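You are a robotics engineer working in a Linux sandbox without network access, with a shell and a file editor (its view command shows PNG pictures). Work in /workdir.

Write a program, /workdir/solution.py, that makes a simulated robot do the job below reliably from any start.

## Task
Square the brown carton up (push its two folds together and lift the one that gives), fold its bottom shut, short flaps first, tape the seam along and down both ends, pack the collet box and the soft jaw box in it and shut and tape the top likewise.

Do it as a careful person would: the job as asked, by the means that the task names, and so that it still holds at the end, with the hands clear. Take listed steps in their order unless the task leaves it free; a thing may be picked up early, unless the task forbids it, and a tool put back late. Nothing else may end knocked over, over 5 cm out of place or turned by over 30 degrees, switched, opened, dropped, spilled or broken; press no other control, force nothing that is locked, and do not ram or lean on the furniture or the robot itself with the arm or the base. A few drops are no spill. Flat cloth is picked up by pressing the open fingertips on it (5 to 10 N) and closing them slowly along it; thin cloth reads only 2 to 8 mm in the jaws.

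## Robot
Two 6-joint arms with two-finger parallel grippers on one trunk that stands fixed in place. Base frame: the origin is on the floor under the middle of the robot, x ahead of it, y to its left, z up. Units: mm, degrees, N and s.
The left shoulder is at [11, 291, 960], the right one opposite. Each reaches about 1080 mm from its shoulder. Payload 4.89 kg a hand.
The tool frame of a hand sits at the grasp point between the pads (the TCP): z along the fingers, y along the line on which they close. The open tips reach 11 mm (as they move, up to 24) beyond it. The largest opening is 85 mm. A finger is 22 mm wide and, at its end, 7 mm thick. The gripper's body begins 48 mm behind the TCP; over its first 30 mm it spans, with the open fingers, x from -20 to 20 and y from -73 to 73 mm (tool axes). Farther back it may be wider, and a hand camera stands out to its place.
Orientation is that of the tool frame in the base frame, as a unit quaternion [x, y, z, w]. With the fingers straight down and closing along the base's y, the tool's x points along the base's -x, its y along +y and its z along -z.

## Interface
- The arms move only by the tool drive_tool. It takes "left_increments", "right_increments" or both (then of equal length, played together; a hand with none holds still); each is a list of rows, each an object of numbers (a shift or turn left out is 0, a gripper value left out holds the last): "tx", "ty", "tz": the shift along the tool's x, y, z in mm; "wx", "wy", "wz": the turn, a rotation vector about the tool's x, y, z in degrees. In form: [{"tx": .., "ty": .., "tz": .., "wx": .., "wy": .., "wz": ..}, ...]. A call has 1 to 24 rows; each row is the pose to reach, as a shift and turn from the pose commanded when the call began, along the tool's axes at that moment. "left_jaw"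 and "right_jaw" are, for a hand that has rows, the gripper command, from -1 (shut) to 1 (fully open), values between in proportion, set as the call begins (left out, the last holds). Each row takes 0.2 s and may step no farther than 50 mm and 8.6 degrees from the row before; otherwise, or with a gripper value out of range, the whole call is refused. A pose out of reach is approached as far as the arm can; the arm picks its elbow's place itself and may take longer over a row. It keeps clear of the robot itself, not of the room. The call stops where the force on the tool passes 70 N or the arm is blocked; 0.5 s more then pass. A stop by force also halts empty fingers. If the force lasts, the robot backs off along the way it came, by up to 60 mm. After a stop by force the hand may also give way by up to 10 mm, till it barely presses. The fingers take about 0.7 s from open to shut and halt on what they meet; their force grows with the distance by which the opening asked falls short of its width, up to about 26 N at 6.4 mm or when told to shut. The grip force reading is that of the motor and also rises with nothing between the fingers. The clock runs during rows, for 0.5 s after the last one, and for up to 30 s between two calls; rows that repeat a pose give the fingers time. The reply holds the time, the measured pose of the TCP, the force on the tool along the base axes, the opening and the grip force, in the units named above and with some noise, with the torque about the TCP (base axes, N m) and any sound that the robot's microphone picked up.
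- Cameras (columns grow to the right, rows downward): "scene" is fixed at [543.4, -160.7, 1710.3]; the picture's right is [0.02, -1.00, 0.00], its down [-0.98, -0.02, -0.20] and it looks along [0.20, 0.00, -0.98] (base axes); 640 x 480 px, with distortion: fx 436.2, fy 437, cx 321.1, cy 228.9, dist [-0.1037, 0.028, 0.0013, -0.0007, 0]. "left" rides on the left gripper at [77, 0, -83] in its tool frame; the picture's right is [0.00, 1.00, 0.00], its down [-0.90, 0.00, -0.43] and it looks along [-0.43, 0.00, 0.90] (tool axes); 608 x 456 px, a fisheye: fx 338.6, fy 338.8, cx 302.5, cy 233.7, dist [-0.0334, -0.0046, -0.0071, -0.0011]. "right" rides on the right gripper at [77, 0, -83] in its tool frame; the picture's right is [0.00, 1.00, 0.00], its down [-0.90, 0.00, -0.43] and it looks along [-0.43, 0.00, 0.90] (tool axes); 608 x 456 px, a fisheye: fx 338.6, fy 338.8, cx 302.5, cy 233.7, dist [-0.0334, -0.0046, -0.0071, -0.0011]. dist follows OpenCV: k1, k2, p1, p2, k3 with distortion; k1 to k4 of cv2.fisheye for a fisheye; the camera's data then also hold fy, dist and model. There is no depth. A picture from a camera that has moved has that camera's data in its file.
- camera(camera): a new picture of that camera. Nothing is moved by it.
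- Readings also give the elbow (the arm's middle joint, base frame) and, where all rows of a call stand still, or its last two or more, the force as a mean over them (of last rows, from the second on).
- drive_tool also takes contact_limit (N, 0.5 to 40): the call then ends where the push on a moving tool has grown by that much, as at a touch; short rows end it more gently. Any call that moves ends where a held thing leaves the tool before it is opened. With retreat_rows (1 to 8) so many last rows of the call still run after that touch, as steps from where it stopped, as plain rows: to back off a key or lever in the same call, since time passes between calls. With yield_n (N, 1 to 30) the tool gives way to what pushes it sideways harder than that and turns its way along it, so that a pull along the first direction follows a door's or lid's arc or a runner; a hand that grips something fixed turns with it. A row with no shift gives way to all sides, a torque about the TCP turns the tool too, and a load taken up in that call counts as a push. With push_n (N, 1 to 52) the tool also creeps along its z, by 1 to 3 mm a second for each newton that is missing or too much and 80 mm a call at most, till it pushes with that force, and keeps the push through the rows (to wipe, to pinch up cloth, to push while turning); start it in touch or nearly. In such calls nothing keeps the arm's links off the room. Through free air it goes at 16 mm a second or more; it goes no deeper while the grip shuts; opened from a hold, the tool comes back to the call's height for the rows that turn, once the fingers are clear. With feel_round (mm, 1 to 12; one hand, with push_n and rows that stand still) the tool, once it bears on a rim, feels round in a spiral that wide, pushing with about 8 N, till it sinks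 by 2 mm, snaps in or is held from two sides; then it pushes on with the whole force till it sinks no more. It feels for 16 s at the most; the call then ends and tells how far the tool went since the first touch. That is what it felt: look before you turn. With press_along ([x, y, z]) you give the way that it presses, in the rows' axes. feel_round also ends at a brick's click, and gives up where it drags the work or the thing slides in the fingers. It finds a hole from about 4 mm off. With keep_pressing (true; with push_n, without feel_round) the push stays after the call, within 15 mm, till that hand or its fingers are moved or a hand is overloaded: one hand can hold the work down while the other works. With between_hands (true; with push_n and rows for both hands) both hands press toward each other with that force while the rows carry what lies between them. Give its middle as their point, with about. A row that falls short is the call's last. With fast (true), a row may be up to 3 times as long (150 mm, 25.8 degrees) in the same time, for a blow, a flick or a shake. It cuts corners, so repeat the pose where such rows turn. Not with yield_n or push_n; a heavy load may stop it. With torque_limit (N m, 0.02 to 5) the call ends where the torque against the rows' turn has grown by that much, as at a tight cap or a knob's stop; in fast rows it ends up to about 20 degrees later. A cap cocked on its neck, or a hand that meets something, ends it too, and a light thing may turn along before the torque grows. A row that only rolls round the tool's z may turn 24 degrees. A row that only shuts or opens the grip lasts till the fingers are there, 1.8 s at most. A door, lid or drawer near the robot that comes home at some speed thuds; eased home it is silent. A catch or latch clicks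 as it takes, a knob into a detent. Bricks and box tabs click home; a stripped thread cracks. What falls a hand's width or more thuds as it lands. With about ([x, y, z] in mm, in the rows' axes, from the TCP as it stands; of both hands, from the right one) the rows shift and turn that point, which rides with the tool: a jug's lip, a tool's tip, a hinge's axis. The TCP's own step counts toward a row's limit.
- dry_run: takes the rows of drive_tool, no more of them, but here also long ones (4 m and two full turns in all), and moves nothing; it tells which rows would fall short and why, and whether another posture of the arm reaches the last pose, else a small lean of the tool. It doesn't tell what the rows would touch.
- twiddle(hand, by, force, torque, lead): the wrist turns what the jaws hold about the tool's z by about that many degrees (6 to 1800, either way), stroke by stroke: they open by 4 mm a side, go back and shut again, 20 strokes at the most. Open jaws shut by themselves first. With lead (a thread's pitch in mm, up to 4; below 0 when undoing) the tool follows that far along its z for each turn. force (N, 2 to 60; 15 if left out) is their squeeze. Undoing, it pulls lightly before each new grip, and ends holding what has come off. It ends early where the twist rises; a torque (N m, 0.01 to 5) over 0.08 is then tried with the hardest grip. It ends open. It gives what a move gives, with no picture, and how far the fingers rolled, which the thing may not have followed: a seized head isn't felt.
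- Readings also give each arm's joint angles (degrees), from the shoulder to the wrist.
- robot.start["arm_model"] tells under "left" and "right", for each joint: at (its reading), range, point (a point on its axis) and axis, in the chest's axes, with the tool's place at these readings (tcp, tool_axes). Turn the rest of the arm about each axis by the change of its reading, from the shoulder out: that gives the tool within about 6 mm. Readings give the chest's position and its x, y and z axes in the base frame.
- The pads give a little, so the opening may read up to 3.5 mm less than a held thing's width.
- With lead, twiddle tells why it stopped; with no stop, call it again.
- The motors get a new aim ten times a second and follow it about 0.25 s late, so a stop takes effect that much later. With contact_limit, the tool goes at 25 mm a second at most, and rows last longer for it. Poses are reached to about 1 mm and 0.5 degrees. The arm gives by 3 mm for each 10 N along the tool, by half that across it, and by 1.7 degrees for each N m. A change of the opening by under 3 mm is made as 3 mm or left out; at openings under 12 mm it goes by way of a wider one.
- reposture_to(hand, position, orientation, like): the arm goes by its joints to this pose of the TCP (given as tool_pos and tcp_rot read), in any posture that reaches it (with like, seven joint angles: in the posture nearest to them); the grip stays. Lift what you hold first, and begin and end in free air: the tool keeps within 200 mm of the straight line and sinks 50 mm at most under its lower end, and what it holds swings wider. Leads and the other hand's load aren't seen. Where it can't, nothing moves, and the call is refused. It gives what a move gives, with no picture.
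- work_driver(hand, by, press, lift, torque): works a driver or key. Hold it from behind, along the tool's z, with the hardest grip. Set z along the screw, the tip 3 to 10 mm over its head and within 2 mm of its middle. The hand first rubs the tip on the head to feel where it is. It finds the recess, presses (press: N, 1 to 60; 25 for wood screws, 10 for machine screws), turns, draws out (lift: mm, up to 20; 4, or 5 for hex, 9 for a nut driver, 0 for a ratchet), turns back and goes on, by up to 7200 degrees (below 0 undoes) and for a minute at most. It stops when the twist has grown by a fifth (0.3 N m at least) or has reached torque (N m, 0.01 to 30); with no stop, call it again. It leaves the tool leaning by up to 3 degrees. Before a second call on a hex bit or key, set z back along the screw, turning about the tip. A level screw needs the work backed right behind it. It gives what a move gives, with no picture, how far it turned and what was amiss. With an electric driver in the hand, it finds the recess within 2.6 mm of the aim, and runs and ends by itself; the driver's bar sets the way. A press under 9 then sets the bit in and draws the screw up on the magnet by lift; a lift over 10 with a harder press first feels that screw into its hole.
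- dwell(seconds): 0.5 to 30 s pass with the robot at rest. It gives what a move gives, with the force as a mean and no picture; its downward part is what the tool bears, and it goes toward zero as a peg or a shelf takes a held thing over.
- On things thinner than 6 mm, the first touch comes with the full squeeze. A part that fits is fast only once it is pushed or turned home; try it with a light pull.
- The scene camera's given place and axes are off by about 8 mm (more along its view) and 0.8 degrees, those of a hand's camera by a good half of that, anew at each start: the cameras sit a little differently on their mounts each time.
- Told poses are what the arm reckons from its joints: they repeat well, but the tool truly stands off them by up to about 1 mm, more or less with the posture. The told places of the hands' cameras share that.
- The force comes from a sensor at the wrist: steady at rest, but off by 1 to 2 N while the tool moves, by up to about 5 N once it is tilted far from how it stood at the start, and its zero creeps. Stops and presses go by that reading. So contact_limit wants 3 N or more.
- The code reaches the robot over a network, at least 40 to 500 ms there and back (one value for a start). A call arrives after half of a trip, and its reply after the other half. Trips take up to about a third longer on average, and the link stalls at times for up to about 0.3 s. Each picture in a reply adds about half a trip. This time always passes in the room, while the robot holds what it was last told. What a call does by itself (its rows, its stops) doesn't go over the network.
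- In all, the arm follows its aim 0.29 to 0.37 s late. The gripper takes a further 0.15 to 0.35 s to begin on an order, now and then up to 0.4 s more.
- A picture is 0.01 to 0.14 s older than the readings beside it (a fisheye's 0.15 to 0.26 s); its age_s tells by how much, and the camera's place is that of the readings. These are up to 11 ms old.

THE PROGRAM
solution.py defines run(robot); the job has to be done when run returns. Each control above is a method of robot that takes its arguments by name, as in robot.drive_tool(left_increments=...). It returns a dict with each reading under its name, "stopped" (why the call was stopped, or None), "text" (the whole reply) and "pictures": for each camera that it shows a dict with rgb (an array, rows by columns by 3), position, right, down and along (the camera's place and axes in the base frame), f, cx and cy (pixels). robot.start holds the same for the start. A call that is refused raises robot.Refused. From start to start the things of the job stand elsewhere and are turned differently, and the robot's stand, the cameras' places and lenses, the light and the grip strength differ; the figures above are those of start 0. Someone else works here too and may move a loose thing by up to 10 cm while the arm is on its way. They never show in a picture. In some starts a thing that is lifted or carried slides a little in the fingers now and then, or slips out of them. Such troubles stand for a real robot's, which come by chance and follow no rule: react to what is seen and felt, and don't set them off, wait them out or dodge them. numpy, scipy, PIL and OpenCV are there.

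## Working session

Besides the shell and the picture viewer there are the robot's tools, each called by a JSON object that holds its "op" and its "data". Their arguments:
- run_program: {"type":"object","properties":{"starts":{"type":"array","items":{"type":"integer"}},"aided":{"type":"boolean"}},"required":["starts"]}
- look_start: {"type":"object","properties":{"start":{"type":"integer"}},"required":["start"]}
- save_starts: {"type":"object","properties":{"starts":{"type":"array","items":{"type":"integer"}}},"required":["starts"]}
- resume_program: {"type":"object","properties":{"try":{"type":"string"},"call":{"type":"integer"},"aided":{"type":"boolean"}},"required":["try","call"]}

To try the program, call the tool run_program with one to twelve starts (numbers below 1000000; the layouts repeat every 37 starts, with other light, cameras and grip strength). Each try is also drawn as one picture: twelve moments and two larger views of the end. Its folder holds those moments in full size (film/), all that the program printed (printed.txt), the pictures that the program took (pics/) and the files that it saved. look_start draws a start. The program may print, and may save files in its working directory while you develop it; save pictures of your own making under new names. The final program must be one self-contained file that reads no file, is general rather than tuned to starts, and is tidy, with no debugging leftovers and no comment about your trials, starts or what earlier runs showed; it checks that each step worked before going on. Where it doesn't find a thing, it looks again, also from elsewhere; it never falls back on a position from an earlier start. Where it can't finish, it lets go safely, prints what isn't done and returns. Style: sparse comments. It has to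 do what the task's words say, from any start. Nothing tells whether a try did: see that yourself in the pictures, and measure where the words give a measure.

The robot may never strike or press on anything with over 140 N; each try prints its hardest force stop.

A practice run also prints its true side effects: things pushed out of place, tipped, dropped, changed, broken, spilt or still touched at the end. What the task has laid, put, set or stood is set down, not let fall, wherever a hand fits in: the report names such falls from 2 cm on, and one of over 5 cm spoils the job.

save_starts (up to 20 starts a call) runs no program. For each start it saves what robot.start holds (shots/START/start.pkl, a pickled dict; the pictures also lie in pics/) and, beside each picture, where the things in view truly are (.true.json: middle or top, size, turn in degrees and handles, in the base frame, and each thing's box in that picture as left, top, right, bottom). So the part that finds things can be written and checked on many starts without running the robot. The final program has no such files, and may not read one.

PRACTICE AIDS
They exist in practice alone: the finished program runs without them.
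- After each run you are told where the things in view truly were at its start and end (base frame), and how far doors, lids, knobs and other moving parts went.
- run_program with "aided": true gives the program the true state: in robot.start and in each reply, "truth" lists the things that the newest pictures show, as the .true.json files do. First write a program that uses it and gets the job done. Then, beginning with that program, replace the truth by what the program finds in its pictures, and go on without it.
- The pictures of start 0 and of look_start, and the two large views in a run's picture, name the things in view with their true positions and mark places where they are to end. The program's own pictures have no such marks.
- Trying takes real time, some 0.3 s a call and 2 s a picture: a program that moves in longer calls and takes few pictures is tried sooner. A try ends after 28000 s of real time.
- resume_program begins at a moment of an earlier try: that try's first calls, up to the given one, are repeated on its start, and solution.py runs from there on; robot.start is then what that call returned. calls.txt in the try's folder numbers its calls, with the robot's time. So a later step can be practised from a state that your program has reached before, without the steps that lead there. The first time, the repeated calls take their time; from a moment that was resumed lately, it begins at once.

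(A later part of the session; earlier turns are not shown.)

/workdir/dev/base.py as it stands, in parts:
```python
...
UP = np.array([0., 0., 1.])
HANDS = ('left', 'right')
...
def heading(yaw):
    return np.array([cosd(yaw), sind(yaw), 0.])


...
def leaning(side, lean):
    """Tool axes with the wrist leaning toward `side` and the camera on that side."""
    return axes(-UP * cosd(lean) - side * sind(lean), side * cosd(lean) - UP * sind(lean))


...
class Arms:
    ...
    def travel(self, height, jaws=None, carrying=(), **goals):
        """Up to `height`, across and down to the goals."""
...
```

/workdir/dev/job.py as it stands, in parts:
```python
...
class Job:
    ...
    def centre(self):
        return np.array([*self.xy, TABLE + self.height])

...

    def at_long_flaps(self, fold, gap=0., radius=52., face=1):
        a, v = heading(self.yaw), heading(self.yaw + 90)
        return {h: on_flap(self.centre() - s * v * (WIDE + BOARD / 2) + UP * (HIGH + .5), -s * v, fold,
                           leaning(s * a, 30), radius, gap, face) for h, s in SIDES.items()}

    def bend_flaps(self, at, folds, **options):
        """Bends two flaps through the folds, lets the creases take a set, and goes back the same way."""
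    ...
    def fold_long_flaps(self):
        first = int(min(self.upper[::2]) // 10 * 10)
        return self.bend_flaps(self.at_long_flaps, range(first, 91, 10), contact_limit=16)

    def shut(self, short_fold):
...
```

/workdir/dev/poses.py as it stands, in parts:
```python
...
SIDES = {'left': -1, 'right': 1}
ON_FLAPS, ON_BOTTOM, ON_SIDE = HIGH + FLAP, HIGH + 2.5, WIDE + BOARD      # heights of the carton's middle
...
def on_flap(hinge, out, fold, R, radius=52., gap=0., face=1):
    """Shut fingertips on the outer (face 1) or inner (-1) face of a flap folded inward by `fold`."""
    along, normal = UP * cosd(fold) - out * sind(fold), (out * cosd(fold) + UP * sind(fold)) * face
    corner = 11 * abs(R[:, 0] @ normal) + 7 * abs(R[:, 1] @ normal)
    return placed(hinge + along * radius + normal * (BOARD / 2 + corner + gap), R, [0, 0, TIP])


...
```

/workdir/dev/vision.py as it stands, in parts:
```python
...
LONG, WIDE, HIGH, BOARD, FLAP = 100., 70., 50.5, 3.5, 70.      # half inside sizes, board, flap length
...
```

```bash
cd /workdir; cat dev/vision.py dev/find.py dev/poses.py
```

```text
# ---------------------------------------------------------------- pictures

TABLE = 740.
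TABLE_COLOUR = np.array([104., 142., 177.])
COLOURS = {     # hue from, hue to, saturation from, saturation to
    'table': (185, 240, .17, 1), 'brown': (12, 47, .17, 1), 'card': (12, 47, .17, .56), 'tape': (15, 42, .58, 1),
    'yellow': (42, 100, .5, 1), 'green': (115, 180, .35, 1), 'red': (-25, 12, .35, 1),
    'warm': (-25, 47, .25, 1)}


class View:
    """A picture, balanced on the table's colour, and its camera."""

    def __init__(self, name, picture, mounts):
        self.name, self.data, self.mounts = name, picture, mounts
        self.size = picture['rgb'].shape[1::-1]
        self.rgb = picture['rgb'].astype(np.float32) / 255
        patch = self.sample(self.rgb, level_grid(np.array([650., 0., TABLE]), np.eye(3), 450, 450, 10))
        hue, saturation, value = cv2.split(cv2.cvtColor(patch, cv2.COLOR_RGB2HSV))
        blue = (hue > 180) & (hue < 240) & (saturation > .17)
        if blue.sum() > 40:
            blue &= value > .75 * np.percentile(value[blue], 85)
            self.rgb *= (TABLE_COLOUR / 255 / np.median(patch[blue], axis=0)).astype(np.float32)
        self.hsv = cv2.cvtColor(cv2.GaussianBlur(self.rgb, (0, 0), .6), cv2.COLOR_RGB2HSV)

    def frame(self):
        told = np.column_stack([self.data[k] for k in ('right', 'down', 'along')])
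        mount = self.mounts[self.name]
        return self.data['position'] + told @ mount[:3], told @ Rotation.from_rotvec(mount[3:], degrees=True).as_matrix()

    def project(self, points):
        eye, R = self.frame()
        x, y, z = np.moveaxis((points - eye) @ R, -1, 0)
        c, k = self.data, self.data['dist']
        if c['model'] == 'fisheye':
            r = np.hypot(x, y) + 1e-9
            t = np.arctan2(r, z)
            t2 = np.minimum(t, 1.2) ** 2
            s = t * (1 + t2 * (k[0] + t2 * (k[1] + t2 * (k[2] + t2 * k[3])))) / r
            x, y = x * s, y * s
        else:
            x, y = x / np.maximum(z, 1.), y / np.maximum(z, 1.)
            r2 = np.minimum(x * x + y * y, 1.8)
            s = 1 + r2 * (k[0] + r2 * (k[1] + r2 * k[4]))
            x, y = (x * s + 2 * k[2] * x * y + k[3] * (r2 + 2 * x * x),
                    y * s + k[2] * (r2 + 2 * y * y) + 2 * k[3] * x * y)
        return np.stack([c['f'] * x + c['cx'], c['fy'] * y + c['cy']], -1)

    def shows(self, points):
        q = self.project(points)
        return ((q > 2) & (q < np.array(self.size) - 3)).all(-1)

    def mask(self, colour):
        first, last, least, most = COLOURS[colour]
        hue, saturation, value = cv2.split(self.hsv)
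        return (((hue - first) % 360 <= last - first) & (saturation >= least) & (saturation <= most)
                & (value > (.3 if colour == 'table' else .16))).astype(np.float32)

    def sample(self, image, points):
        return pixels(image, self.project(points))


def pixels(image, q):
    q = q.astype(np.float32)
    flat = q.reshape(1, -1, 2) if q.ndim == 2 else q
    return cv2.remap(image, flat, None, cv2.INTER_LINEAR).reshape(q.shape[:-1] + image.shape[2:])


def level_grid(centre, R, half_x, half_y, step):
    x, y = np.meshgrid(np.arange(-half_x, half_x + 1e-6, step), np.arange(-half_y, half_y + 1e-6, step))
    return centre + x[..., None] * R[:, 0] + y[..., None] * R[:, 1]


# ---------------------------------------------------------------- fitting shapes made of blocks

def blocks(parts):
    return tuple(np.array(column, float) for column in zip(*parts))


def hits(shape, eye, points):
    centres, Rs, halves = shape
    origin = np.einsum('mi,mij->mj', eye - centres, Rs)
    way = np.einsum('ni,mij->nmj', points - eye, Rs) + 1e-9
    a, b = (-halves - origin) / way, (halves - origin) / way
    return (np.minimum(a, b).max(-1) < np.maximum(a, b).min(-1)).any(-1)


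def on_blocks(shape, index, local):
    centres, Rs, halves = shape
    return centres[index] + np.einsum('nij,nj->ni', Rs[index], local * halves[index])


def outline(view, shape, spacing):
    """Points of the blocks' edges on the outline in this view, and the way out of the shape at each."""
    index, local, along = [], [], []
    for i, half in enumerate(shape[2]):
        for k in range(3):
            n = int(2 * half[k] / spacing)
            for s in (np.arange(n) + .5) * 2 / max(n, 1) - 1:
                for corner in ((1, 1), (1, -1), (-1, 1), (-1, -1)):
                    index.append(i)
                    local.append(np.insert(np.array(corner, float), k, s))
                    along.append(shape[1][i][:, k])
    index, local = np.array(index), np.array(local)
    eye = view.frame()[0]
    points = on_blocks(shape, index, local)
    out = np.cross(along, points - eye)
    out /= np.linalg.norm(out, axis=1, keepdims=True) + 1e-9
    covered = [hits(shape, eye, points + out * d) for d in (-5, -.3, .3, 5)]
    out[covered[2]] *= -1
    keep = (covered[0] == covered[1]) & (covered[2] == covered[3]) & (covered[1] != covered[2]) & view.shows(points)
    return index[keep], local[keep], np.array(along)[keep], out[keep]


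def edges_near(view, field, points, along, out, reach):
    """Where the field falls through zero across each edge: pixels, normals, and which were found."""
    q = view.project(points)
    tangent, outward = view.project(points + along) - q, view.project(points + out) - q
    normal = tangent[:, ::-1] * [1, -1] / (np.linalg.norm(tangent, axis=1, keepdims=True) + 1e-9)
    scale = (normal * outward).sum(1)
    normal *= np.sign(scale)[:, None]
    span = max(2., reach * np.median(np.abs(scale)))
    t = np.arange(-span - 4, span + 4.01, .5)
    profile = pixels(field, q[:, None] + t[:, None] * normal[:, None])
    i = np.arange(8, len(t) - 8)
    falls = ((profile[:, i] > 0) & (profile[:, i + 1] <= 0)
             & (sum(profile[:, i - d] for d in (3, 5, 7)) > 1.5) & (sum(profile[:, i + d] for d in (4, 6, 8)) < -1.5))
    best = i[np.where(falls, np.abs(t[i]), 1e3).argmin(1)]
    before, after = profile[np.arange(len(q)), best], profile[np.arange(len(q)), best + 1]
    shift = t[best] + .5 * before / np.maximum(before - after, 1e-6)
    wrong = (profile[:, len(t) // 2 - 7] < -.5) | (profile[:, len(t) // 2 + 7] > .5)
    return q + shift[:, None] * normal, normal, falls.any(1), wrong


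def contrast(view, colour, ground):
    thing = view.mask(colour)
    return cv2.GaussianBlur(thing - (view.mask(ground) if ground else 1 - thing), (0, 0), .8)


def fit(views, model, guess, spread, colour, ground='table', cameras=(), spacing=10.):
    """Fits model(parameters) to its outline on the table, and with it the mounts of the named cameras.
    Returns the parameters, the count of outline points that agree, and the share that contradict."""
    fields = [contrast(view, colour, ground) for view in views]
    mounts, guess, n = views[0].mounts, np.array(guess, float), len(guess)
    prior = np.concatenate([guess] + [np.zeros(6)] * len(cameras))
    sigma = np.concatenate([spread] + [np.array([4, 4, 5, .5, .5, .5]) * (2 if c == 'scene' else 1) for c in cameras])
    x = np.concatenate([guess] + [mounts[c] for c in cameras])
    found = []

    def misses(y):
        mounts.update({c: y[n + 6 * i:n + 6 * i + 6] for i, c in enumerate(cameras)})
        shape = model(y[:n])
        return np.concatenate([((view.project(on_blocks(shape, index, local)) - q) * normal).sum(1)
                               for view, index, local, q, normal in found])

    for reach, soft in ((24, 8.), (14, 4.), (8, 2.), (4, 1.), (3, .8)):
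        shape, found, against = model(x[:n]), [], 0
        for view, field in zip(views, fields):
            index, local, along, out = outline(view, shape, spacing)
            if len(index):
                q, normal, ok, wrong = edges_near(view, field, on_blocks(shape, index, local), along, out, reach)
                found.append((view, index[ok], local[ok], q[ok], normal[ok]))
                against += wrong.sum()
        if sum(len(f[1]) for f in found) < 8:
            return guess, 0, 1.
        for _ in range(3):
            r = misses(x)
            J = np.column_stack([(misses(x + d) - r) / .02 for d in np.eye(len(x)) * .02])
            w = .3 / (1 + (r / soft) ** 2)
            x = x - np.linalg.solve(J.T @ (J * w[:, None]) + np.diag(sigma ** -2.), J.T @ (w * r) + (x - prior) / sigma ** 2)
    agree = int((np.abs(misses(x)) < 1.5).sum())
    return x[:n], agree, against / (agree + against + 1e-9)


# ---------------------------------------------------------------- the things

LONG, WIDE, HIGH, BOARD, FLAP = 100., 70., 50.5, 3.5, 70.      # half inside sizes, board, flap length
BOXES = {'collet box': ('green', np.array([105., 48., 36.])), 'soft jaw box': ('yellow', np.array([90., 55., 40.]))}


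def level(yaw):
    return turn(UP, yaw)


def carton_blocks(centre, R, corner=90., upper=(0, 0, 0, 0), lower=(0, 0, 0, 0)):
    """R holds the long way, the way across and the tube's axis. Flaps: near, right, far, left."""
    a, b, c = R.T
    slant = a * cosd(corner) + b * sind(corner)
    parts = []
    for i, (along, half, middle) in enumerate(((a, LONG, -slant * WIDE), (slant, WIDE, a * LONG),
                                               (-a, LONG, slant * WIDE), (-slant, WIDE, -a * LONG))):
        out, height = np.cross(along, c), HIGH - 4 * (i % 2)
        middle = centre + middle + out * BOARD / 2
        parts.append((middle, np.column_stack([along, c, out]), (half, height, BOARD / 2)))
        for end, fold in ((c, upper[i]), (-c, lower[i])):
            way = end * cosd(fold) - out * sind(fold)
            parts.append((middle + end * height + way * FLAP / 2, np.column_stack([along, way, np.cross(along, way)]),
                          (half - 3, FLAP / 2, BOARD / 2)))
    return blocks(parts)


def lying_carton(x, y, yaw, corner, **flaps):
    """x, y: the middle of the long wall that lies on the table."""
    a = heading(yaw)
    centre = np.array([x, y, TABLE + BOARD]) + WIDE * (a * cosd(corner) + UP * sind(corner))
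    return carton_blocks(centre, np.column_stack([a, UP, np.cross(a, UP)]), corner, **flaps)


def box_blocks(x, y, yaw, size):
    return blocks([((x, y, TABLE + size[2] / 2), level(yaw), size / 2)])


# The gun's frame: x from the handle to the nose, z along the roller, down as it lies.
HUB, ROLLER = np.array([36., -9., -24.]), np.array([141., 53., 0.])
HUB_RADIUS, ROLL_RADIUS, GUN_MIDDLE = 35.8, 53., 29.


def disc(pose, centre, radius, half_thickness):
    p, R = pose
    return [(p + R @ centre, R @ level(k), (radius, radius * np.tan(np.radians(7.5)), half_thickness))
            for k in range(0, 180, 15)]


def lying_gun(x, y, yaw):
    ahead = heading(yaw)
    return np.array([x, y, TABLE + GUN_MIDDLE]), np.column_stack([ahead, np.cross(ahead, UP), -UP])


def gun_blocks(pose):
    p, R = pose
    return blocks(disc(pose, HUB * [1, 1, 0], ROLL_RADIUS, 24.) + [(p + R @ [-88, 18, 0], R, (62, 10, 15))])


# ---------------------------------------------------------------- finding things

CELL = 4.


def overhead(height):
    return level_grid(np.array([760., -40., TABLE + height]), np.eye(3), 680, 760, CELL)


def patches(mask, grid, close, shrink):
    """Outlines in base x, y of the patches of an overhead mask, the largest first."""
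    mask = mask.astype(np.uint8)
    for kind, size in ((cv2.MORPH_CLOSE, close), (cv2.MORPH_OPEN, shrink)):
        mask = cv2.morphologyEx(mask, kind, cv2.getStructuringElement(cv2.MORPH_ELLIPSE, (size, size)))
    outlines = [np.float32(c[:, 0] * CELL + grid[0, 0, :2])
                for c in cv2.findContours(mask, cv2.RETR_EXTERNAL, cv2.CHAIN_APPROX_NONE)[0]]
    return sorted(outlines, key=cv2.contourArea, reverse=True)


def rectangles(view, colour, height, least_area):
    """x, y, yaw of the long side, length and width of each patch of a colour."""
    grid = overhead(height)
    for patch in patches(view.sample(view.mask(colour), grid) > .5, grid, 3, 3)[:4]:
        if cv2.contourArea(patch) > least_area:
            (x, y), (length, width), yaw = cv2.minAreaRect(patch)
            yield (x, y, yaw, length, width) if length > width else (x, y, yaw + 90, width, length)


def flat_carton(p):
    return lying_carton(*p, 2.)


def slot_darkness(view, x, y, yaw):
    """How plainly the slots between the upper flaps show where this pose has them."""
    grid = level_grid(np.array([x, y, TABLE + 12]) + heading(yaw) * 40, level(yaw), 14, 110, 2)
    grid = grid[np.abs(np.arange(-110, 111, 2)) > 60]
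    value = view.sample(view.hsv[..., 2], grid)
    return np.mean(np.median(value, axis=1) - value[:, 3:-3].min(1))


def find_flat(view):
    for x, y, yaw, _, _ in rectangles(view, 'card', 10, 35000):
        start = np.array([x, y]) - heading(yaw)[:2] * WIDE
        (x, y, yaw), agree, against = fit([view], flat_carton, [*start, yaw], [50, 50, 20], 'brown')
        flipped = (*(np.array([x, y]) + heading(yaw)[:2] * 2 * WIDE), yaw + 180)
        guess = max((x, y, yaw), flipped, key=lambda p: slot_darkness(view, *p))
        pose, agree, against = fit([view], flat_carton, guess, [50, 50, 20], 'brown')
        if agree > 30 and against < .45:
            return np.array([*pose[:2], wrap(pose[2])])


def find_box(view, name):
    """x, y, yaw and the size as it lies."""
    colour, size = BOXES[name]
    for x, y, yaw, _, _ in rectangles(view, colour, 25, 1500):
        fits = [(fit([view], lambda p: box_blocks(*p, s), [x, y, yaw], [50, 50, 20], colour, spacing=5.), s)
                for s in (size, size[[0, 2, 1]])]
        (pose, agree, against), lying = max(fits, key=lambda f: f[0][1] * (1 - f[0][2]) * (1.15 if f[1] is size else 1))
        if agree > 28 and against < .2:
            return pose, lying


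def find_gun(view):
    red = list(rectangles(view, 'red', 45, 1800))
    for hub, handle in ((a, b) for a in red for b in red if a[3] < 1.5 * a[4] and b[3] > 1.5 * b[4]):
        way = np.subtract(hub[:2], handle[:2])
        if 90 < np.linalg.norm(way) < 170:
            yaw = np.degrees(np.arctan2(way[1], way[0])) - 13
            guess = np.array(hub[:2]) - (lying_gun(0, 0, yaw)[1] @ HUB)[:2]
            pose, agree, against = fit([view], lambda p: gun_blocks(lying_gun(*p)), [*guess, yaw], [50, 50, 20], 'warm')
            if agree > 18 and against < .3:
                return pose


def find_table(view):
    """The outlines of the table top and of the leaflet that stands on it."""
    grid = overhead(0)
    _, saturation, value = cv2.split(view.sample(view.hsv, grid))
    blue = (view.sample(view.mask('table'), grid) > .5) & (np.abs(saturation - .43) < .11) & (np.abs(value - .67) < .15)
    top = patches(blue | (view.sample(view.mask('brown'), grid) > .5), grid, 3, 9)
    if top and cv2.contourArea(top[0]) > 1.5e5:
        table = cv2.convexHull(np.vstack(patches(blue & filled(top[0], grid), grid, 1, 9)))
        white = patches((saturation < .2) & (value > .6) & filled(table, grid), grid, 5, 3)
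        return table, cv2.convexHull(white[0]) if white else None


def filled(outline_xy, grid):
    return cv2.fillPoly(np.zeros(grid.shape[:2], np.uint8), [np.int32((outline_xy - grid[0, 0, :2]) / CELL)], 1) > 0


def inside(outline_xy, point):
    """How far a point lies inside an outline; negative outside."""
    return cv2.pointPolygonTest(outline_xy, (float(point[0]), float(point[1])), True)


# ---------------------------------------------------------------- poses of the hands

WORK_YAW, TURN_YAW = -45., -72.         # how the carton lies for folding and taping, and for turning
BEST_SPOT = np.array([690., -40.])      # where both arms have most room
SIDES = {'left': -1, 'right': 1}
ON_FLAPS, ON_BOTTOM, ON_SIDE = HIGH + FLAP, HIGH + 2.5, WIDE + BOARD      # heights of the carton's middle
CLEAR = TABLE + 240
FLOOR = 45.         # the inside floor below the carton's middle
SET_TIME = 7.       # seconds for a bent crease to take its set


def upright(point, yaw):
    return np.asarray(point, float), leaning(heading(yaw), 0)


HOME = {'left': upright([430, 480, 1050], 180), 'right': upright([430, -520, 1050], 180)}


def above(hand, spot, yaw, height):
    """A reachable pose from which the hand's camera, standing toward `yaw`, looks at the spot."""
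    spot = np.array([spot[0], spot[1], 0.])
    toward = unit(SHOULDER * [1, SIDES[hand], 0] - spot)
    for back in range(0, 500, 20):
        pose = upright(spot + toward * back + heading(yaw) * 45 + UP * (TABLE + height), yaw)
        if slack(hand, pose) > 8:
            return pose


def pinch(centre, yaw, swung, gap):
    """Both hands with their fingertips on the end walls, swung about the long axis from overhead."""
    a = heading(yaw)
    e = UP * cosd(swung) + heading(yaw + 90) * sind(swung)
    return {h: placed(centre + s * a * (LONG + gap), axes(-s * a * cosd(50) - e * sind(50), s * a * sind(50) - e * cosd(50)),
                      [-11, 0, 19]) for h, s in SIDES.items()}


def on_flap(hinge, out, fold, R, radius=52., gap=0., face=1):
    """Shut fingertips on the outer (face 1) or inner (-1) face of a flap folded inward by `fold`."""
    along, normal = UP * cosd(fold) - out * sind(fold), (out * cosd(fold) + UP * sind(fold)) * face
    corner = 11 * abs(R[:, 0] @ normal) + 7 * abs(R[:, 1] @ normal)
    return placed(hinge + along * radius + normal * (BOARD / 2 + corner + gap), R, [0, 0, TIP])


def paths(steps):
    return {h: [step[h] for step in steps] for h in steps[0]}


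def handle_grip(along, lean, depth=1.):
    """The hand's pose in the gun's frame."""
    ahead, _, down = np.eye(3)
    return np.array([along, 18., depth]), axes(down * cosd(lean) + ahead * sind(lean), ahead)


HANDLE, GRIP_ALONG, GRIP_LEAN = 22., -43., 25.
TAPING_GRIP, END_GRIP = handle_grip(GRIP_ALONG, GRIP_LEAN), handle_grip(-128., 50., -3.)


def gun_upright(roller, way, angle):
    """The gun with its roller at a point, travelling along `way`, the handle raised from it by `angle`."""
    ahead, axle = -(way * cosd(angle) + UP * sind(angle)), np.cross(way, UP)
    return placed(roller, np.column_stack([ahead, np.cross(axle, ahead), axle]), ROLLER)
```

```bash
cd /workdir; cat dev/dbg.py dev/tail.py dev/plan.py dev/mk.sh dev/mkx.sh dev/off.py dev/sheet.py dev/x3.py; cat dev/mock.py; head -c 9000 runs/037_start21/printed.txt
```

```text
# ---- dev only
np.set_printoptions(precision=1,suppress=True,linewidth=200)
NCALL=[0]
def DEBUG(arms,reply):
    if reply['stopped'] and 'as much as was asked' not in reply['stopped']: print('  STOP t',reply['clock'],reply['stopped'][:90])
    for k in reply:
        if (' hand' in k and not k.startswith('stopped')) or ('heard' in k and reply[k]!='rip'): print('  MSG t',reply['clock'],k[:60],str(reply[k])[:170])
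def truth(b): return {t['name'].replace('brown carton ','').replace('brown ',''):t for t in b.read.get('truth',[])}
def angles(b):
    T=truth(b); c=T.get('carton',{})
    return ' '.join(f"{''.join(w[0] for w in k.split())}={t['now']:.0f}" for k,t in sorted(T.items()) if 'now' in t and abs(t['now'])>1.5 and k not in ('back wall','right wall'))+f" c={c.get('centre')} y={c.get('yaw')} t={c.get('tilt')}".replace('.0','')
def angles0(b):
    T=truth(b); c=T.get('carton',{})
    return ' '.join(f"{''.join(w[0] for w in k.split())}={t['now']:.0f}" for k,t in sorted(T.items()) if 'now' in t)+f" c={c.get('centre')} y={c.get('yaw')} t={c.get('tilt')}".replace('.0','')
def say(b,tag,a=None):
    a=heading(-45) if a is None else a
    M=np.array([a,np.cross(UP,a),UP])
    print(tag,'t',b.read['clock'],'FL',M@b.force('left'),'FR',M@b.force('right'),angles(b))
def keep(b,tag,pic):
    import pickle
    pickle.dump({'pic':pic,'truth':b.read.get('truth'),'poses':{h:b.pose(h) for h in HANDS},'w':{h:b.width(h) for h in HANDS}},open(f'k{NCALL[0]:03d}_{tag}.pkl','wb')); NCALL[0]+=1

def LOG(job,tag,*a):
    T=truth(job.arms); extra=''
    if tag in('carton',):
        w=[T.get(k,{}).get('centre') for k in ('left wall','right wall')]; c=T.get('carton',{})
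        extra=f"| true {(np.array(w[0])+w[1])[:2]/2 if None not in w else ''} {angles(job.arms)}"
    print(tag,f"t{job.arms.read['clock']:.0f}",*[np.round(x,2) if isinstance(x,float) else x for x in a],extra)
def SAY(job,tag):
    b=job.arms; M=level(job.yaw).T
    print(' ',tag,f"t{b.read['clock']:.0f}",'L',M@b.force('left'),'R',M@b.force('right'),angles(b))
class Counted:
    def __init__(s,r,n): s.r=r; s.n=n; s.start=r.start; s.Refused=r.Refused
    def __getattr__(s,k):
        f=getattr(s.r,k)
        def g(**kw):
            s.n+=1; return f(**kw)
        return g
def run(robot):
    import pickle,traceback
    robot=Counted(robot,0); job=Job(robot); first=0
    if RESUME:
        st=pickle.load(open(RESUME,'rb')); first=st.pop('step'); robot.n=st.pop('calls'); job.arms.aim=st.pop('aim'); job.__dict__.update(st)
    for i,step in list(enumerate(PLAN))[first:LAST]:
        st={k:v for k,v in job.__dict__.items() if k!='arms'}; st.update(step=i,calls=robot.n,aim=job.arms.aim)
        pickle.dump(st,open(f's{i}.pkl','wb')); print('==',i,step,'call',robot.n)
        try: getattr(job,step)()
        except Trouble as e: print('TROUBLE',e); break
    else:
        st={k:v for k,v in job.__dict__.items() if k!='arms'}; st.update(step=i+1,calls=robot.n,aim=job.arms.aim)
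        pickle.dump(st,open(f's{i+1}.pkl','wb')); print('== end call',robot.n)
PLAN=['survey','make_room','square','stand_up','fold_bottom','tape','turn_over','pack','fold_top','tape','finish']
#!/bin/bash
# usage: mk.sh LAST [run-prefix step]
cd /workdir/dev
R=None; if [ -n "$2" ]; then R="'$(ls -d /workdir/runs/$2*)/s$3.pkl'"; python3 -c "import pickle;print('call',pickle.load(open($R,'rb'))['calls'])"; fi
(cat base.py vision.py find.py poses.py job.py dbg.py tail.py; cat plan.py; echo "RESUME=$R; LAST=$1") > ../solution.py; python3 -c "import ast;ast.parse(open('/workdir/solution.py').read())"
#!/bin/bash
# usage: mkx.sh xfile LAST run step
cd /workdir/dev; ./mk.sh $2 $3 $4; cat $1 >> ../solution.py
import pickle,glob,os,sys,json
for f in ('base.py','vision.py','find.py','poses.py','job.py','dbg.py','body.py'): exec(open('/workdir/dev/'+f).read())
def LOG(*a): pass
def SAY(*a): pass
def load(path):
    c=json.load(open(path.replace('.png','.json'))); c['rgb']=cv2.imread(path)[:,:,::-1].copy(); c['position']=np.array(c['position']); return c
def save(im,n='a'): cv2.imwrite(f'/workdir/tmp/{n}.png',im[:,:,::-1])
import cv2,numpy as np,glob,sys,os
run=sorted(glob.glob('/workdir/runs/*'))[-1] if sys.argv[1]=='.' else glob.glob(f'/workdir/runs/{sys.argv[1]}*')[0]
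pat=sys.argv[2] if len(sys.argv)>2 else '*'
cols=int(sys.argv[3]) if len(sys.argv)>3 else 3
sl=eval('np.s_['+sys.argv[4]+']') if len(sys.argv)>4 else slice(None)
fs=sorted(glob.glob(f'{run}/pics/*{pat}*.png'),key=lambda f:int(os.path.basename(f).split('_')[0]))[sl]
w=min(1920//cols,960); h=w*3//4
a=[]
for f in fs:
    im=cv2.resize(cv2.imread(f),(w,h),interpolation=cv2.INTER_AREA if w<608 else cv2.INTER_CUBIC)
    cv2.putText(im,os.path.basename(f)[:-4],(5,18),0,.6,(0,255,255),2); a.append(im)
while len(a)%cols: a.append(a[0]*0)
cv2.imwrite('/workdir/tmp/a.png',np.vstack([np.hstack(a[i:i+cols]) for i in range(0,len(a),cols)]))
print(run,len(fs))
def looking(eye,at,right):
    d=unit(np.asarray(at,float)-eye); r=unit(right-d*(right@d)); dn=np.cross(d,r)
    M=np.column_stack([[0,1,0],[-.903,0,-.43],[-.43,0,.903]]); M[:,1]=unit(M[:,1]); M[:,2]=unit(M[:,2])
    return placed(eye,np.column_stack([r,dn,d])@M.T,[77,0,-83])
def run(robot):
    import pickle
    job=Job(robot); arms=job.arms
    st=pickle.load(open('/workdir/runs/032_start21/s6.pkl','rb')); G=st['gun_grip']; yaw=-40.2; job.yaw=yaw; a=heading(yaw); v=heading(yaw+90)
    def rol(): return compose(compose(arms.pose('right'),inverse(G)),(ROLLER,np.eye(3)))[0]
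    top=rol()-level(yaw)@[-112.8,.6,-66.6]
    def go(p):
        arms.heard=''
        arms.move(right=compose(gun_upright(top+a*p[0]+UP*p[1],-a,p[2]),G),step=8,twist=5)
        print(p,level(yaw).T@(rol()-top),level(yaw).T@arms.force('right'),arms.width('right'),arms.heard,angles(arms)[-32:])
    go((-114,-68,24))
    at=top-a*125-UP*55
    L=looking(at+v*170+UP*70-a*15,at,UP)
    print(slack('left',L))
    s=shifted(arms.aim['left'],UP*40+v*50)
    arms.move(left=[s]+swing('left',s,shifted(L,UP*60+v*40))+[shifted(L,v*40),L],jaws={'left':0},step=15)
    for p in [(-114,-68,24),(-114,-68,40),(-113,-68,47),(-113,-68,52),(-113,-75,50),(-130,-75,55)]:
        go(p); arms.wait(); keep(arms,'side',arms.picture('left'))
exec(open('/workdir/dev/off.py').read())
def keep(*a): pass
def DEBUG(*a): pass
LAY=pickle.load(open('/workdir/tmp/lay2.pkl','rb'))
class Fake:
    def __init__(s):
        s.P={h:HOME[h] for h in HANDS}; s.log=[]; s.tag=''; s.w={'left':85,'right':85}; s.start=s.rd(); s.calls=0; s.t=0; s.job=None
    def rd(s):
        d={'stopped':None,'clock':0,'pictures':{k:None for k in ('scene',)+HANDS}}
        for h in HANDS:
            d[h+'_tool_pos']=s.P[h][0]; d[h+'_tcp_rot']=Rotation.from_matrix(s.P[h][1]).as_quat(); d[h+'_force']=[0,0,0]; d[h+'_width']=s.w[h]
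        return d
    def dwell(s,seconds): s.t+=seconds; s.calls+=1; return s.rd()
    def camera(s,camera): s.calls+=1; return s.rd()
    def drive_tool(s,**k):
        P0=dict(s.P); n=max(len(k.get(h+'_increments',[])) for h in HANDS); s.calls+=1; s.t+=.2*n+.8
        import inspect
        tag='/'.join(f.function+(':%d'%f.lineno if f.function in ('run_tape','tuck') else '') for f in inspect.stack(0)[1:][::-1] if f.function in Job.__dict__)
        for h in HANDS:
            if h+'_jaw' in k: s.w[h]=max((k[h+'_jaw']+1)*42.5,22 if h=='right' else 50)
        for i in range(n):
            for h in HANDS:
                if h+'_increments' in k:
                    r=k[h+'_increments'][i]
                    s.P[h]=compose(P0[h],(np.array([r['tx'],r['ty'],r['tz']]),Rotation.from_rotvec([r['wx'],r['wy'],r['wz']],degrees=True).as_matrix()))
            s.log.append((tag,dict(s.P),s.job.holding))
        return s.rd()
class MJ(Job):
    holding=False
    def view(s,c): return None
    def see_carton(s,hands=HANDS): s.end_views(hands); return []
    def see_gun(s): s.view_from('right', above('right', s.gun, 200, 200))
    def see_box(s,name): s.view_from('left', above('left', s.boxes[name][0], 225, 170))
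    def see_grip(s): s.gun_grip=TAPING_GRIP; s.holding=True; return True
    def leave_handle(s): s.holding=False; Job.leave_handle(s)
    def see_flat(s):
        if getattr(s,'seen',0): s.xy,s.yaw=s.spot,-45.
        s.seen=1; middle = s.xy + heading(s.yaw)[:2] * WIDE; s.view_from('right', above('right', middle, 225, 230))
    def calibrate(s):
        middle = s.xy + heading(s.yaw)[:2] * WIDE
        for hand, yaws in (('left', (135, 225, 315)), ('right', (225, 135, 45))):
            for yaw in yaws: s.view_from(hand, above(hand, middle, yaw, 190))
            s.go_home(hand)
LEAF={}
for k in LAY:
    for f in glob.glob(f'/workdir/shots/{k}/pics/*.true.json'):
        for t in json.load(open(f))['things']:
            if 'leaflet' in t['name']: LEAF[k]=(np.array(t['centre']),t['yaw'])
def make(k):
    l=LAY[k]; r=Fake(); j=MJ(r); r.job=j; j.k=k
    j.table,j.leaflet,j.gun,j.spot=l['table'],l['leaflet'],l['gun'].copy(),l['spot']
    c,yaw=l['lay']['brown carton']; j.xy,j.yaw=np.array(c[:2]),yaw
    j.boxes={n:(np.array([*l['lay'][n][0][:2],l['lay'][n][1]]),BOXES[n][1]) for n in BOXES}
    j.spot=j.work_spot()
    return r,j
def leafdist(k,B):
    c,yaw=LEAF[k]; q=(B[:,:3]-[c[0],c[1],TABLE])@level(yaw)
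    y=np.abs(q[:,1]); z=q[:,2]; A=np.array([96.5,0]); D=np.array([-96.5,265]); P=np.column_stack([y,z])
    t=np.clip((P-A)@D/(D@D),0,1); d=np.linalg.norm(P-A-t[:,None]*D,axis=1)*np.sign((P-A)@np.array([265,96.5]))
    e=np.abs(q[:,0])-210
    return np.where(e>0,np.hypot(np.maximum(d,0),e),d)-B[:,3], 160-q[:,1]-B[:,3]
def report(r,j,out):
    for tag,P,held in r.log:
        B={h:balls(h,P[h]) for h in HANDS}; d=out.setdefault(tag,{})
        def m(k,x,i=None):
            if x<d.get(k,(999,))[0]: d[k]=(round(x),j.k,i)
        m('sL',slack('left',P['left'])); m('sR',slack('right',P['right'])); g=gap(B['left'],B['right']); m('gap',g[0],tuple(map(int,g[1])))
        A=np.vstack([B['left'],B['right']])
        if held:
            G=gun_balls(compose(P['right'],inverse(TAPING_GRIP))); g=gap(G,B['left']); m('gun',g[0],tuple(map(int,g[1]))); A=np.vstack([A,G])
        z=A[:,2]-A[:,3]-TABLE; z[[37,75]]=999; m('z',z.min(),int(z.argmin()))
        if j.k in LEAF:
            l,w=leafdist(j.k,A); m('leaf',l.min(),int(l.argmin())); m('wall',w.min(),int(w.argmin()))
LIM=dict(sL=6,sR=6,gap=45,gun=25,z=15,leaf=25,wall=30)
def show(out):
    for t,d in out.items():
        bad={k:x for k,x in d.items() if x[0]<LIM[k]}
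        if bad: print(t,bad)
def whole(ks,first=True):
    out={}
    for k in ks:
        r,j=make(k)
        try:
            j.calibrate(); j.make_room(); j.square(); j.stand_up()
            j.fold_bottom(); j.tape(); j.turn_over(); j.pack(); j.fold_top(); j.tape(); j.finish()
        except Trouble as e: print(k,'TROUBLE',e)
        report(r,j,out)
    print(r.calls,round(r.t)); show(out)
== 7 pack call 279
  bent True t589 L [-1.1 -6.4  2.6] R [0.3 4.4 4.2] bbf=90 btf=-46 fbf=90 ftf=-44 lbf=90 lw=88 rbf=90 c=[721, -4, 792] y=-46 t=90
  off t598 L [-0.9  0.1  1.2] R [ 0.4 -2.3  1.9] bbf=90 btf=-25 fbf=90 ftf=-24 lbf=90 lw=88 rbf=90 c=[721, -4, 792] y=-45 t=90
carton t601 [672.6 -56.9 -45.7  92.8 -26.1  -2.2 -23.2  -2.1] 108 0.08 | true [672.5 -56.5] bbf=90 btf=-25 fbf=90 ftf=-24 lbf=90 lw=88 rbf=90 c=[721, -4, 792] y=-45 t=90
carton t625 [671.3 -53.8 -45.2  93.7 -25.7  -2.2 -25.5  -3.6] 39 0.17 | true [672.5 -56.5] bbf=90 btf=-25 fbf=90 ftf=-24 lbf=90 lw=88 rbf=90 c=[721, -4, 792] y=-45 t=90
  over t642 L [ 0.5  0.8 -2.4] R [-0.2  0.4  0.6] bbf=90 btf=-25 fbf=90 ftf=-24 lbf=90 lw=88 rbf=90 c=[721, -4, 792] y=-45 t=90
  near t650 L [ 0.6  0.4 -1.9] R [-0.   0.1  0.4] bbf=90 btf=-25 fbf=90 ftf=-24 lbf=90 lw=88 rbf=90 c=[721, -4, 792] y=-45 t=90
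  down [ 0.2 -0.1 -4. ] t654 L [0.5 0.4 0.2] R [0.2 0.4 0.2] bbf=90 btf=-25 fbf=90 ftf=-24 lbf=90 lw=88 rbf=90 c=[721, -4, 792] y=-45 t=90
  out t657 L [ 0.4  0.2 -0.2] R [0.1 0.4 0.5] bbf=90 btf=-25 fbf=90 ftf=-24 lbf=90 lw=88 rbf=90 c=[721, -4, 792] y=-45 t=90
carton t684 [671.  -54.5 -45.1  93.2 -25.1  -2.2 -23.5  -6.6] 41 0.18 | true [672.5 -56.5] bbf=90 btf=-25 fbf=90 ftf=-24 lbf=90 lw=88 rbf=90 c=[721, -4, 792] y=-45 t=90
  over t703 L [-0.4  0.3 -2.5] R [-0.   0.6  0.5] bbf=90 btf=-25 fbf=90 ftf=-24 lbf=90 lw=88 rbf=90 c=[721, -4, 792] y=-45 t=90
  near t710 L [-0.6  0.2 -2.7] R [-0.4  0.4  0.5] bbf=90 btf=-25 fbf=90 ftf=-24 lbf=90 lw=88 rbf=90 c=[721, -4, 792] y=-45 t=90
  down [ 1.  -1.  -3.8] t714 L [0.7 0.3 1.8] R [-0.3  0.3  0.4] bbf=90 btf=-25 fbf=90 ftf=-24 lbf=90 lw=88 rbf=90 c=[721, -4, 792] y=-45 t=90
  out t717 L [-0.7  0.3  0.6] R [-0.3  0.3  0.5] bbf=90 btf=-25 fbf=90 ftf=-24 lbf=90 lw=88 rbf=90 c=[721, -4, 792] y=-45 t=90
carton t725 [671.9 -56.9 -45.6  92.7 -25.3  -2.1 -23.2 -10.7] 104 0.07 | true [672.5 -56.5] bbf=90 btf=-25 fbf=90 ftf=-24 lbf=90 lw=88 rbf=90 c=[721, -4, 792] y=-45 t=90
== 8 fold_top call 331
  bent True t735 L [0.1 0.4 5. ] R [-0.2 -1.3  5.5] bbf=90 btf=-25 fbf=90 ftf=-24 lbf=90 ltf=117 lw=88 rbf=90 rtf=117 c=[721, -4, 792] y=-45 t=90
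  off t745 L [-0.8  0.6  1.1] R [ 0.  -1.6  1.7] bbf=90 btf=-25 fbf=90 ftf=-23 lbf=90 ltf=70 lw=88 rbf=90 rtf=70 c=[721, -4, 792] y=-45 t=90
carton t748 [671.4 -57.1 -45.3  92.5 -21.7  71.9 -23.5  71.1] 90 0.03 | true [672.  -56.5] bbf=90 btf=-25 fbf=90 ftf=-23 lbf=90 ltf=70 lw=88 rbf=90 rtf=70 c=[721, -4, 792] y=-45 t=90
  pinched 3.7 t758 L [-3.9  2.3  1.6] R [-0.1 -1.   2.7] bbf=90 btf=-25 fbf=90 ftf=-23 lbf=90 ltf=91 lw=88 rbf=90 rtf=91 c=[721, -4, 792] y=-45 t=90
  rolled t761 L [-3.6  1.5  1.4] R [-0.5 -0.4  2.4] bbf=90 btf=-25 fbf=90 ftf=62 lbf=90 ltf=91 lw=88 rbf=90 rtf=91 c=[721, -5, 792] y=-45 t=90
  held t770 L [-1.  -0.9  3. ] R [-0.3 -0.1  0.1] bbf=90 btf=-25 fbf=90 ftf=62 lbf=90 ltf=89 lw=88 rbf=90 rtf=87 c=[721, -5, 792] y=-45 t=90
  tucked t776 L [-0.8  0.2  0.9] R [-0.9 -0.6  0.2] bbf=90 btf=-25 fbf=90 ftf=34 lbf=90 ltf=88 lw=88 rbf=90 rtf=82 c=[721, -5, 792] y=-45 t=90
carton t782 [671.4 -59.  -45.6  92.6 -23.1  73.3  32.9  71.3] 147 0.08 | true [672.  -57.5] bbf=90 btf=-25 fbf=90 ftf=34 lbf=90 ltf=88 lw=88 rbf=90 rtf=82 c=[721, -5, 792] y=-45 t=90
  bent False t789 L [-0.2  2.   2. ] R [-0.1 -3.   3.7] bbf=90 btf=11 fbf=90 ftf=45 lbf=90 ltf=88 lw=88 rbf=90 rtf=84 c=[736, 9, 792] y=-45 t=90
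  off t791 L [-1.1 -0.2  1.5] R [-0.1 -1.9  2.8] bbf=90 btf=3 fbf=90 ftf=34 lbf=90 ltf=87 lw=88 rbf=90 rtf=82 c=[736, 9, 792] y=-45 t=90
carton t795 [686.1 -44.4 -45.5  91.7   4.9  75.1  33.   81.1] 184 0.03 | true [687. -43.] bbf=90 btf=3 fbf=90 ftf=34 lbf=90 ltf=87 lw=88 rbf=90 rtf=82 c=[736, 9, 792] y=-45 t=90
  pinched 3.7 t805 L [-0.6  1.2  2.6] R [-0.4  0.2  3.3] bbf=90 btf=3 fbf=90 ftf=33 lbf=90 ltf=90 lw=88 rbf=90 rtf=90 c=[736, 9, 792] y=-45 t=90
  rolled t809 L [0.1 0.1 3.1] R [-0.7 -0.1  2.6] bbf=90 btf=3 fbf=90 ftf=62 lbf=90 ltf=91 lw=88 rbf=90 rtf=91 c=[736, 9, 792] y=-45 t=90
  held t818 L [ 0.1 -0.3  3.8] R [-1.1 -0.4  0.4] bbf=90 btf=3 fbf=90 ftf=62 lbf=90 ltf=89 lw=88 rbf=90 rtf=87 c=[736, 9, 792] y=-45 t=90
  tucked t823 L [-1.1 -0.2  0.9] R [-0.8 -0.4  0.2] bbf=90 btf=3 fbf=90 ftf=35 lbf=90 ltf=88 lw=88 rbf=90 rtf=82 c=[736, 9, 792] y=-45 t=90
carton t829 [685.7 -44.6 -45.3  91.6   4.9  75.9  33.5  81.8] 165 0.04 | true [687.  -43.5] bbf=90 btf=3 fbf=90 ftf=35 lbf=90 ltf=88 lw=88 rbf=90 rtf=82 c=[736, 9, 792] y=-45 t=90
  bent False t836 L [-0.   3.   1.7] R [ 0.  -3.8  3.1] bbf=90 btf=11 fbf=90 ftf=36 lbf=90 ltf=87 lw=88 rbf=90 rtf=83 c=[745, 20, 792] y=-44 t=90
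  off t838 L [-1.2  0.1  1.1] R [ 0.1 -1.7  2.7] bbf=90 btf=3 fbf=90 ftf=34 lbf=90 ltf=87 lw=88 rbf=90 rtf=83 c=[745, 20, 792] y=-44 t=90
carton t841 [695.4 -34.4 -44.6  91.7   4.9  76.9  33.4  82.5] 182 0.02 | true [696.5 -33.5] bbf=90 btf=3 fbf=90 ftf=34 lbf=90 ltf=87 lw=88 rbf=90 rtf=83 c=[745, 20, 792] y=-44 t=90
  pinched 3.7 t852 L [-1.4  0.9  1.4] R [-0.1 -0.5  2.8] bbf=90 btf=3 fbf=90 ftf=34 lbf=90 ltf=91 lw=88 rbf=90 rtf=91 c=[745, 20, 792] y=-44 t=90
  rolled t855 L [1.1 2.  2.2] R [-0.6 -1.1  3. ] bbf=90 btf=3 fbf=90 ftf=62 lbf=90 ltf=91 lw=88 rbf=90 rtf=91 c=[745, 20, 792] y=-44 t=90
  held t864 L [-0.3  1.8  2.3] R [-0.1 -0.3 -0.1] bbf=90 btf=3 fbf=90 ftf=62 lbf=90 ltf=89 lw=88 rbf=90 rtf=87 c=[744, 20, 792] y=-44 t=90
  tucked t870 L [-0.9 -0.4  1.1] R [-0.3 -0.1 -0.2] bbf=90 btf=3 fbf=90 ftf=35 lbf=90 ltf=87 lw=88 rbf=90 rtf=83 c=[744, 19, 792] y=-44 t=90
carton t876 [694.9 -35.  -44.3  91.4   5.   77.8  33.5  83.2] 177 0.04 | true [696.  -33.5] bbf=90 btf=3 fbf=90 ftf=35 lbf=90 ltf=87 lw=88 rbf=90 rtf=83 c=[744, 19, 792] y=-44 t=90
  bent False t883 L [-0.8  1.5  2.1] R [-0.2 -3.3  3.6] bbf=90 btf=13 fbf=90 ftf=36 lbf=90 ltf=87 lw=88 rbf=90 rtf=83 c=[753, 29, 792] y=-43 t=90
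  off t884 L [-0.9 -0.1  1.3] R [ 0.3 -0.8  3.1] bbf=90 btf=3 fbf=90 ftf=35 lbf=90 ltf=87 lw=88 rbf=90 rtf=83 c=[753, 29, 792] y=-43 t=90
carton t888 [703.6 -25.6 -43.9  91.3   5.   78.9  33.5  84.2] 183 0.05 | true [704.5 -24. ] bbf=90 btf=3 fbf=90 ftf=35 lbf=90 ltf=87 lw=88 rbf=90 rtf=83 c=[753, 29, 792] y=-43 t=90
TROUBLE the long flaps jam
```

```bash
cd /workdir/dev; python3 - <<'E'
s=open('job.py').read()
s=s.replace('''    def at_long_flaps(self, fold, gap=0., radius=52., face=1):
        a, v = heading(self.yaw), heading(self.yaw + 90)
        return {h: on_flap(self.centre() - s * v * (WIDE + BOARD / 2) + UP * (HIGH + .5), -s * v, fold,
                           leaning(s * a, 30), radius, gap, face) for h, s in SIDES.items()}
''','''    def at_long_flaps(self, fold, gap=0., radius=52., face=1, lead=0.):
        """The right hand at the near flap, the left at the far one, which may lead."""
        a, v = heading(self.yaw), heading(self.yaw + 90)
        folds = {'left': min(fold + lead, 90), 'right': fold}
        return {h: on_flap(self.centre() - s * v * (WIDE + BOARD / 2) + UP * (HIGH + .5), -s * v, folds[h],
                           leaning(s * a, 30), radius, gap, face) for h, s in SIDES.items()}
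''')
s=s.replace('''        first = int(min(self.upper[::2]) // 10 * 10)
        return self.bend_flaps(self.at_long_flaps, range(first, 91, 10), contact_limit=16)
''','''        lead = 60 if self.upper[2] - self.upper[0] > 15 else 0
        first = int(min(self.upper[0], self.upper[2] - lead) // 10 * 10)
        return self.bend_flaps(lambda fold, gap=0.: self.at_long_flaps(fold, gap, lead=lead), range(first, 91, 10), contact_limit=16)
''')
open('job.py','w').write(s)
E
sed -n '/def bend_flaps/,/return bent/p' job.py; ./mk.sh 11 037 8
```

```text
    def bend_flaps(self, at, folds, **options):
        """Bends two flaps through the folds, lets the creases take a set, and goes back the same way."""
        arms = self.arms
        steps = [at(fold) for fold in folds]
        arms.travel(self.centre()[2] + ON_FLAPS + 45, jaws={h: 0 for h in HANDS}, **at(folds[0], 20))
        bent = arms.move(step=8, **paths(steps), **options)
        SAY(self, f'bent {bent}')
        if bent:
            arms.wait(SET_TIME)
        reached = int(np.argmin([np.linalg.norm(step['left'][0] - arms.aim['left'][0]) for step in steps]))
        back = [fold for fold in folds[:reached][::-2] if abs(fold) >= .4 * abs(folds[reached])] or folds[:1]
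        arms.move(step=15, **paths([at(fold) for fold in back] + [at(back[-1], 25)]))
        SAY(self, 'off')
        return bent
call 331
```

```bash
cd /workdir/dev; python3 - <<'E'
s=open('job.py').read()
s=s.replace('''    def at_long_flaps(self, fold, gap=0., radius=52., face=1, lead=0.):
        """The right hand at the near flap, the left at the far one, which may lead."""
        a, v = heading(self.yaw), heading(self.yaw + 90)
        folds = {'left': min(fold + lead, 90), 'right': fold}
        return {h: on_flap(self.centre() - s * v * (WIDE + BOARD / 2) + UP * (HIGH + .5), -s * v, folds[h],
                           leaning(s * a, 30), radius, gap, face) for h, s in SIDES.items()}
''','''    def at_long_flaps(self, fold, gap=0., radius=52., face=1):
        a, v = heading(self.yaw), heading(self.yaw + 90)
        return {h: on_flap(self.centre() - s * v * (WIDE + BOARD / 2) + UP * (HIGH + .5), -s * v, fold,
                           leaning(s * a, 30), radius, gap, face) for h, s in SIDES.items()}
''')
s=s.replace('''    def bend_flaps(self, at, folds, **options):
        """Bends two flaps through the folds, lets the creases take a set, and goes back the same way."""
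        arms = self.arms
        steps = [at(fold) for fold in folds]
        arms.travel(self.centre()[2] + ON_FLAPS + 45, jaws={h: 0 for h in HANDS}, **at(folds[0], 20))
''','''    def bend_flaps(self, at, folds, lead=0, **options):
        """Bends two flaps through the folds, the left hand's ahead by `lead`, and lets the creases take a set."""
        arms = self.arms

        def both(fold, gap=0.):
            return {**at(fold, gap), 'left': at(min(fold + lead, max(folds)), gap)['left']}

        steps = [both(fold) for fold in folds]
        arms.travel(self.centre()[2] + ON_FLAPS + 45, jaws={h: 0 for h in HANDS}, **both(folds[0], 20))
''')
s=s.replace("step['left'][0] - arms.aim['left'][0]) for step in steps","step['right'][0] - arms.aim['right'][0]) for step in steps")
s=s.replace("return self.bend_flaps(lambda fold, gap=0.: self.at_long_flaps(fold, gap, lead=lead), range(first, 91, 10), contact_limit=16)","return self.bend_flaps(self.at_long_flaps, range(first, 91, 10), lead, contact_limit=16)")
open('job.py','w').write(s)
E
./mk.sh 11 037 8
```

```text
call 331
```

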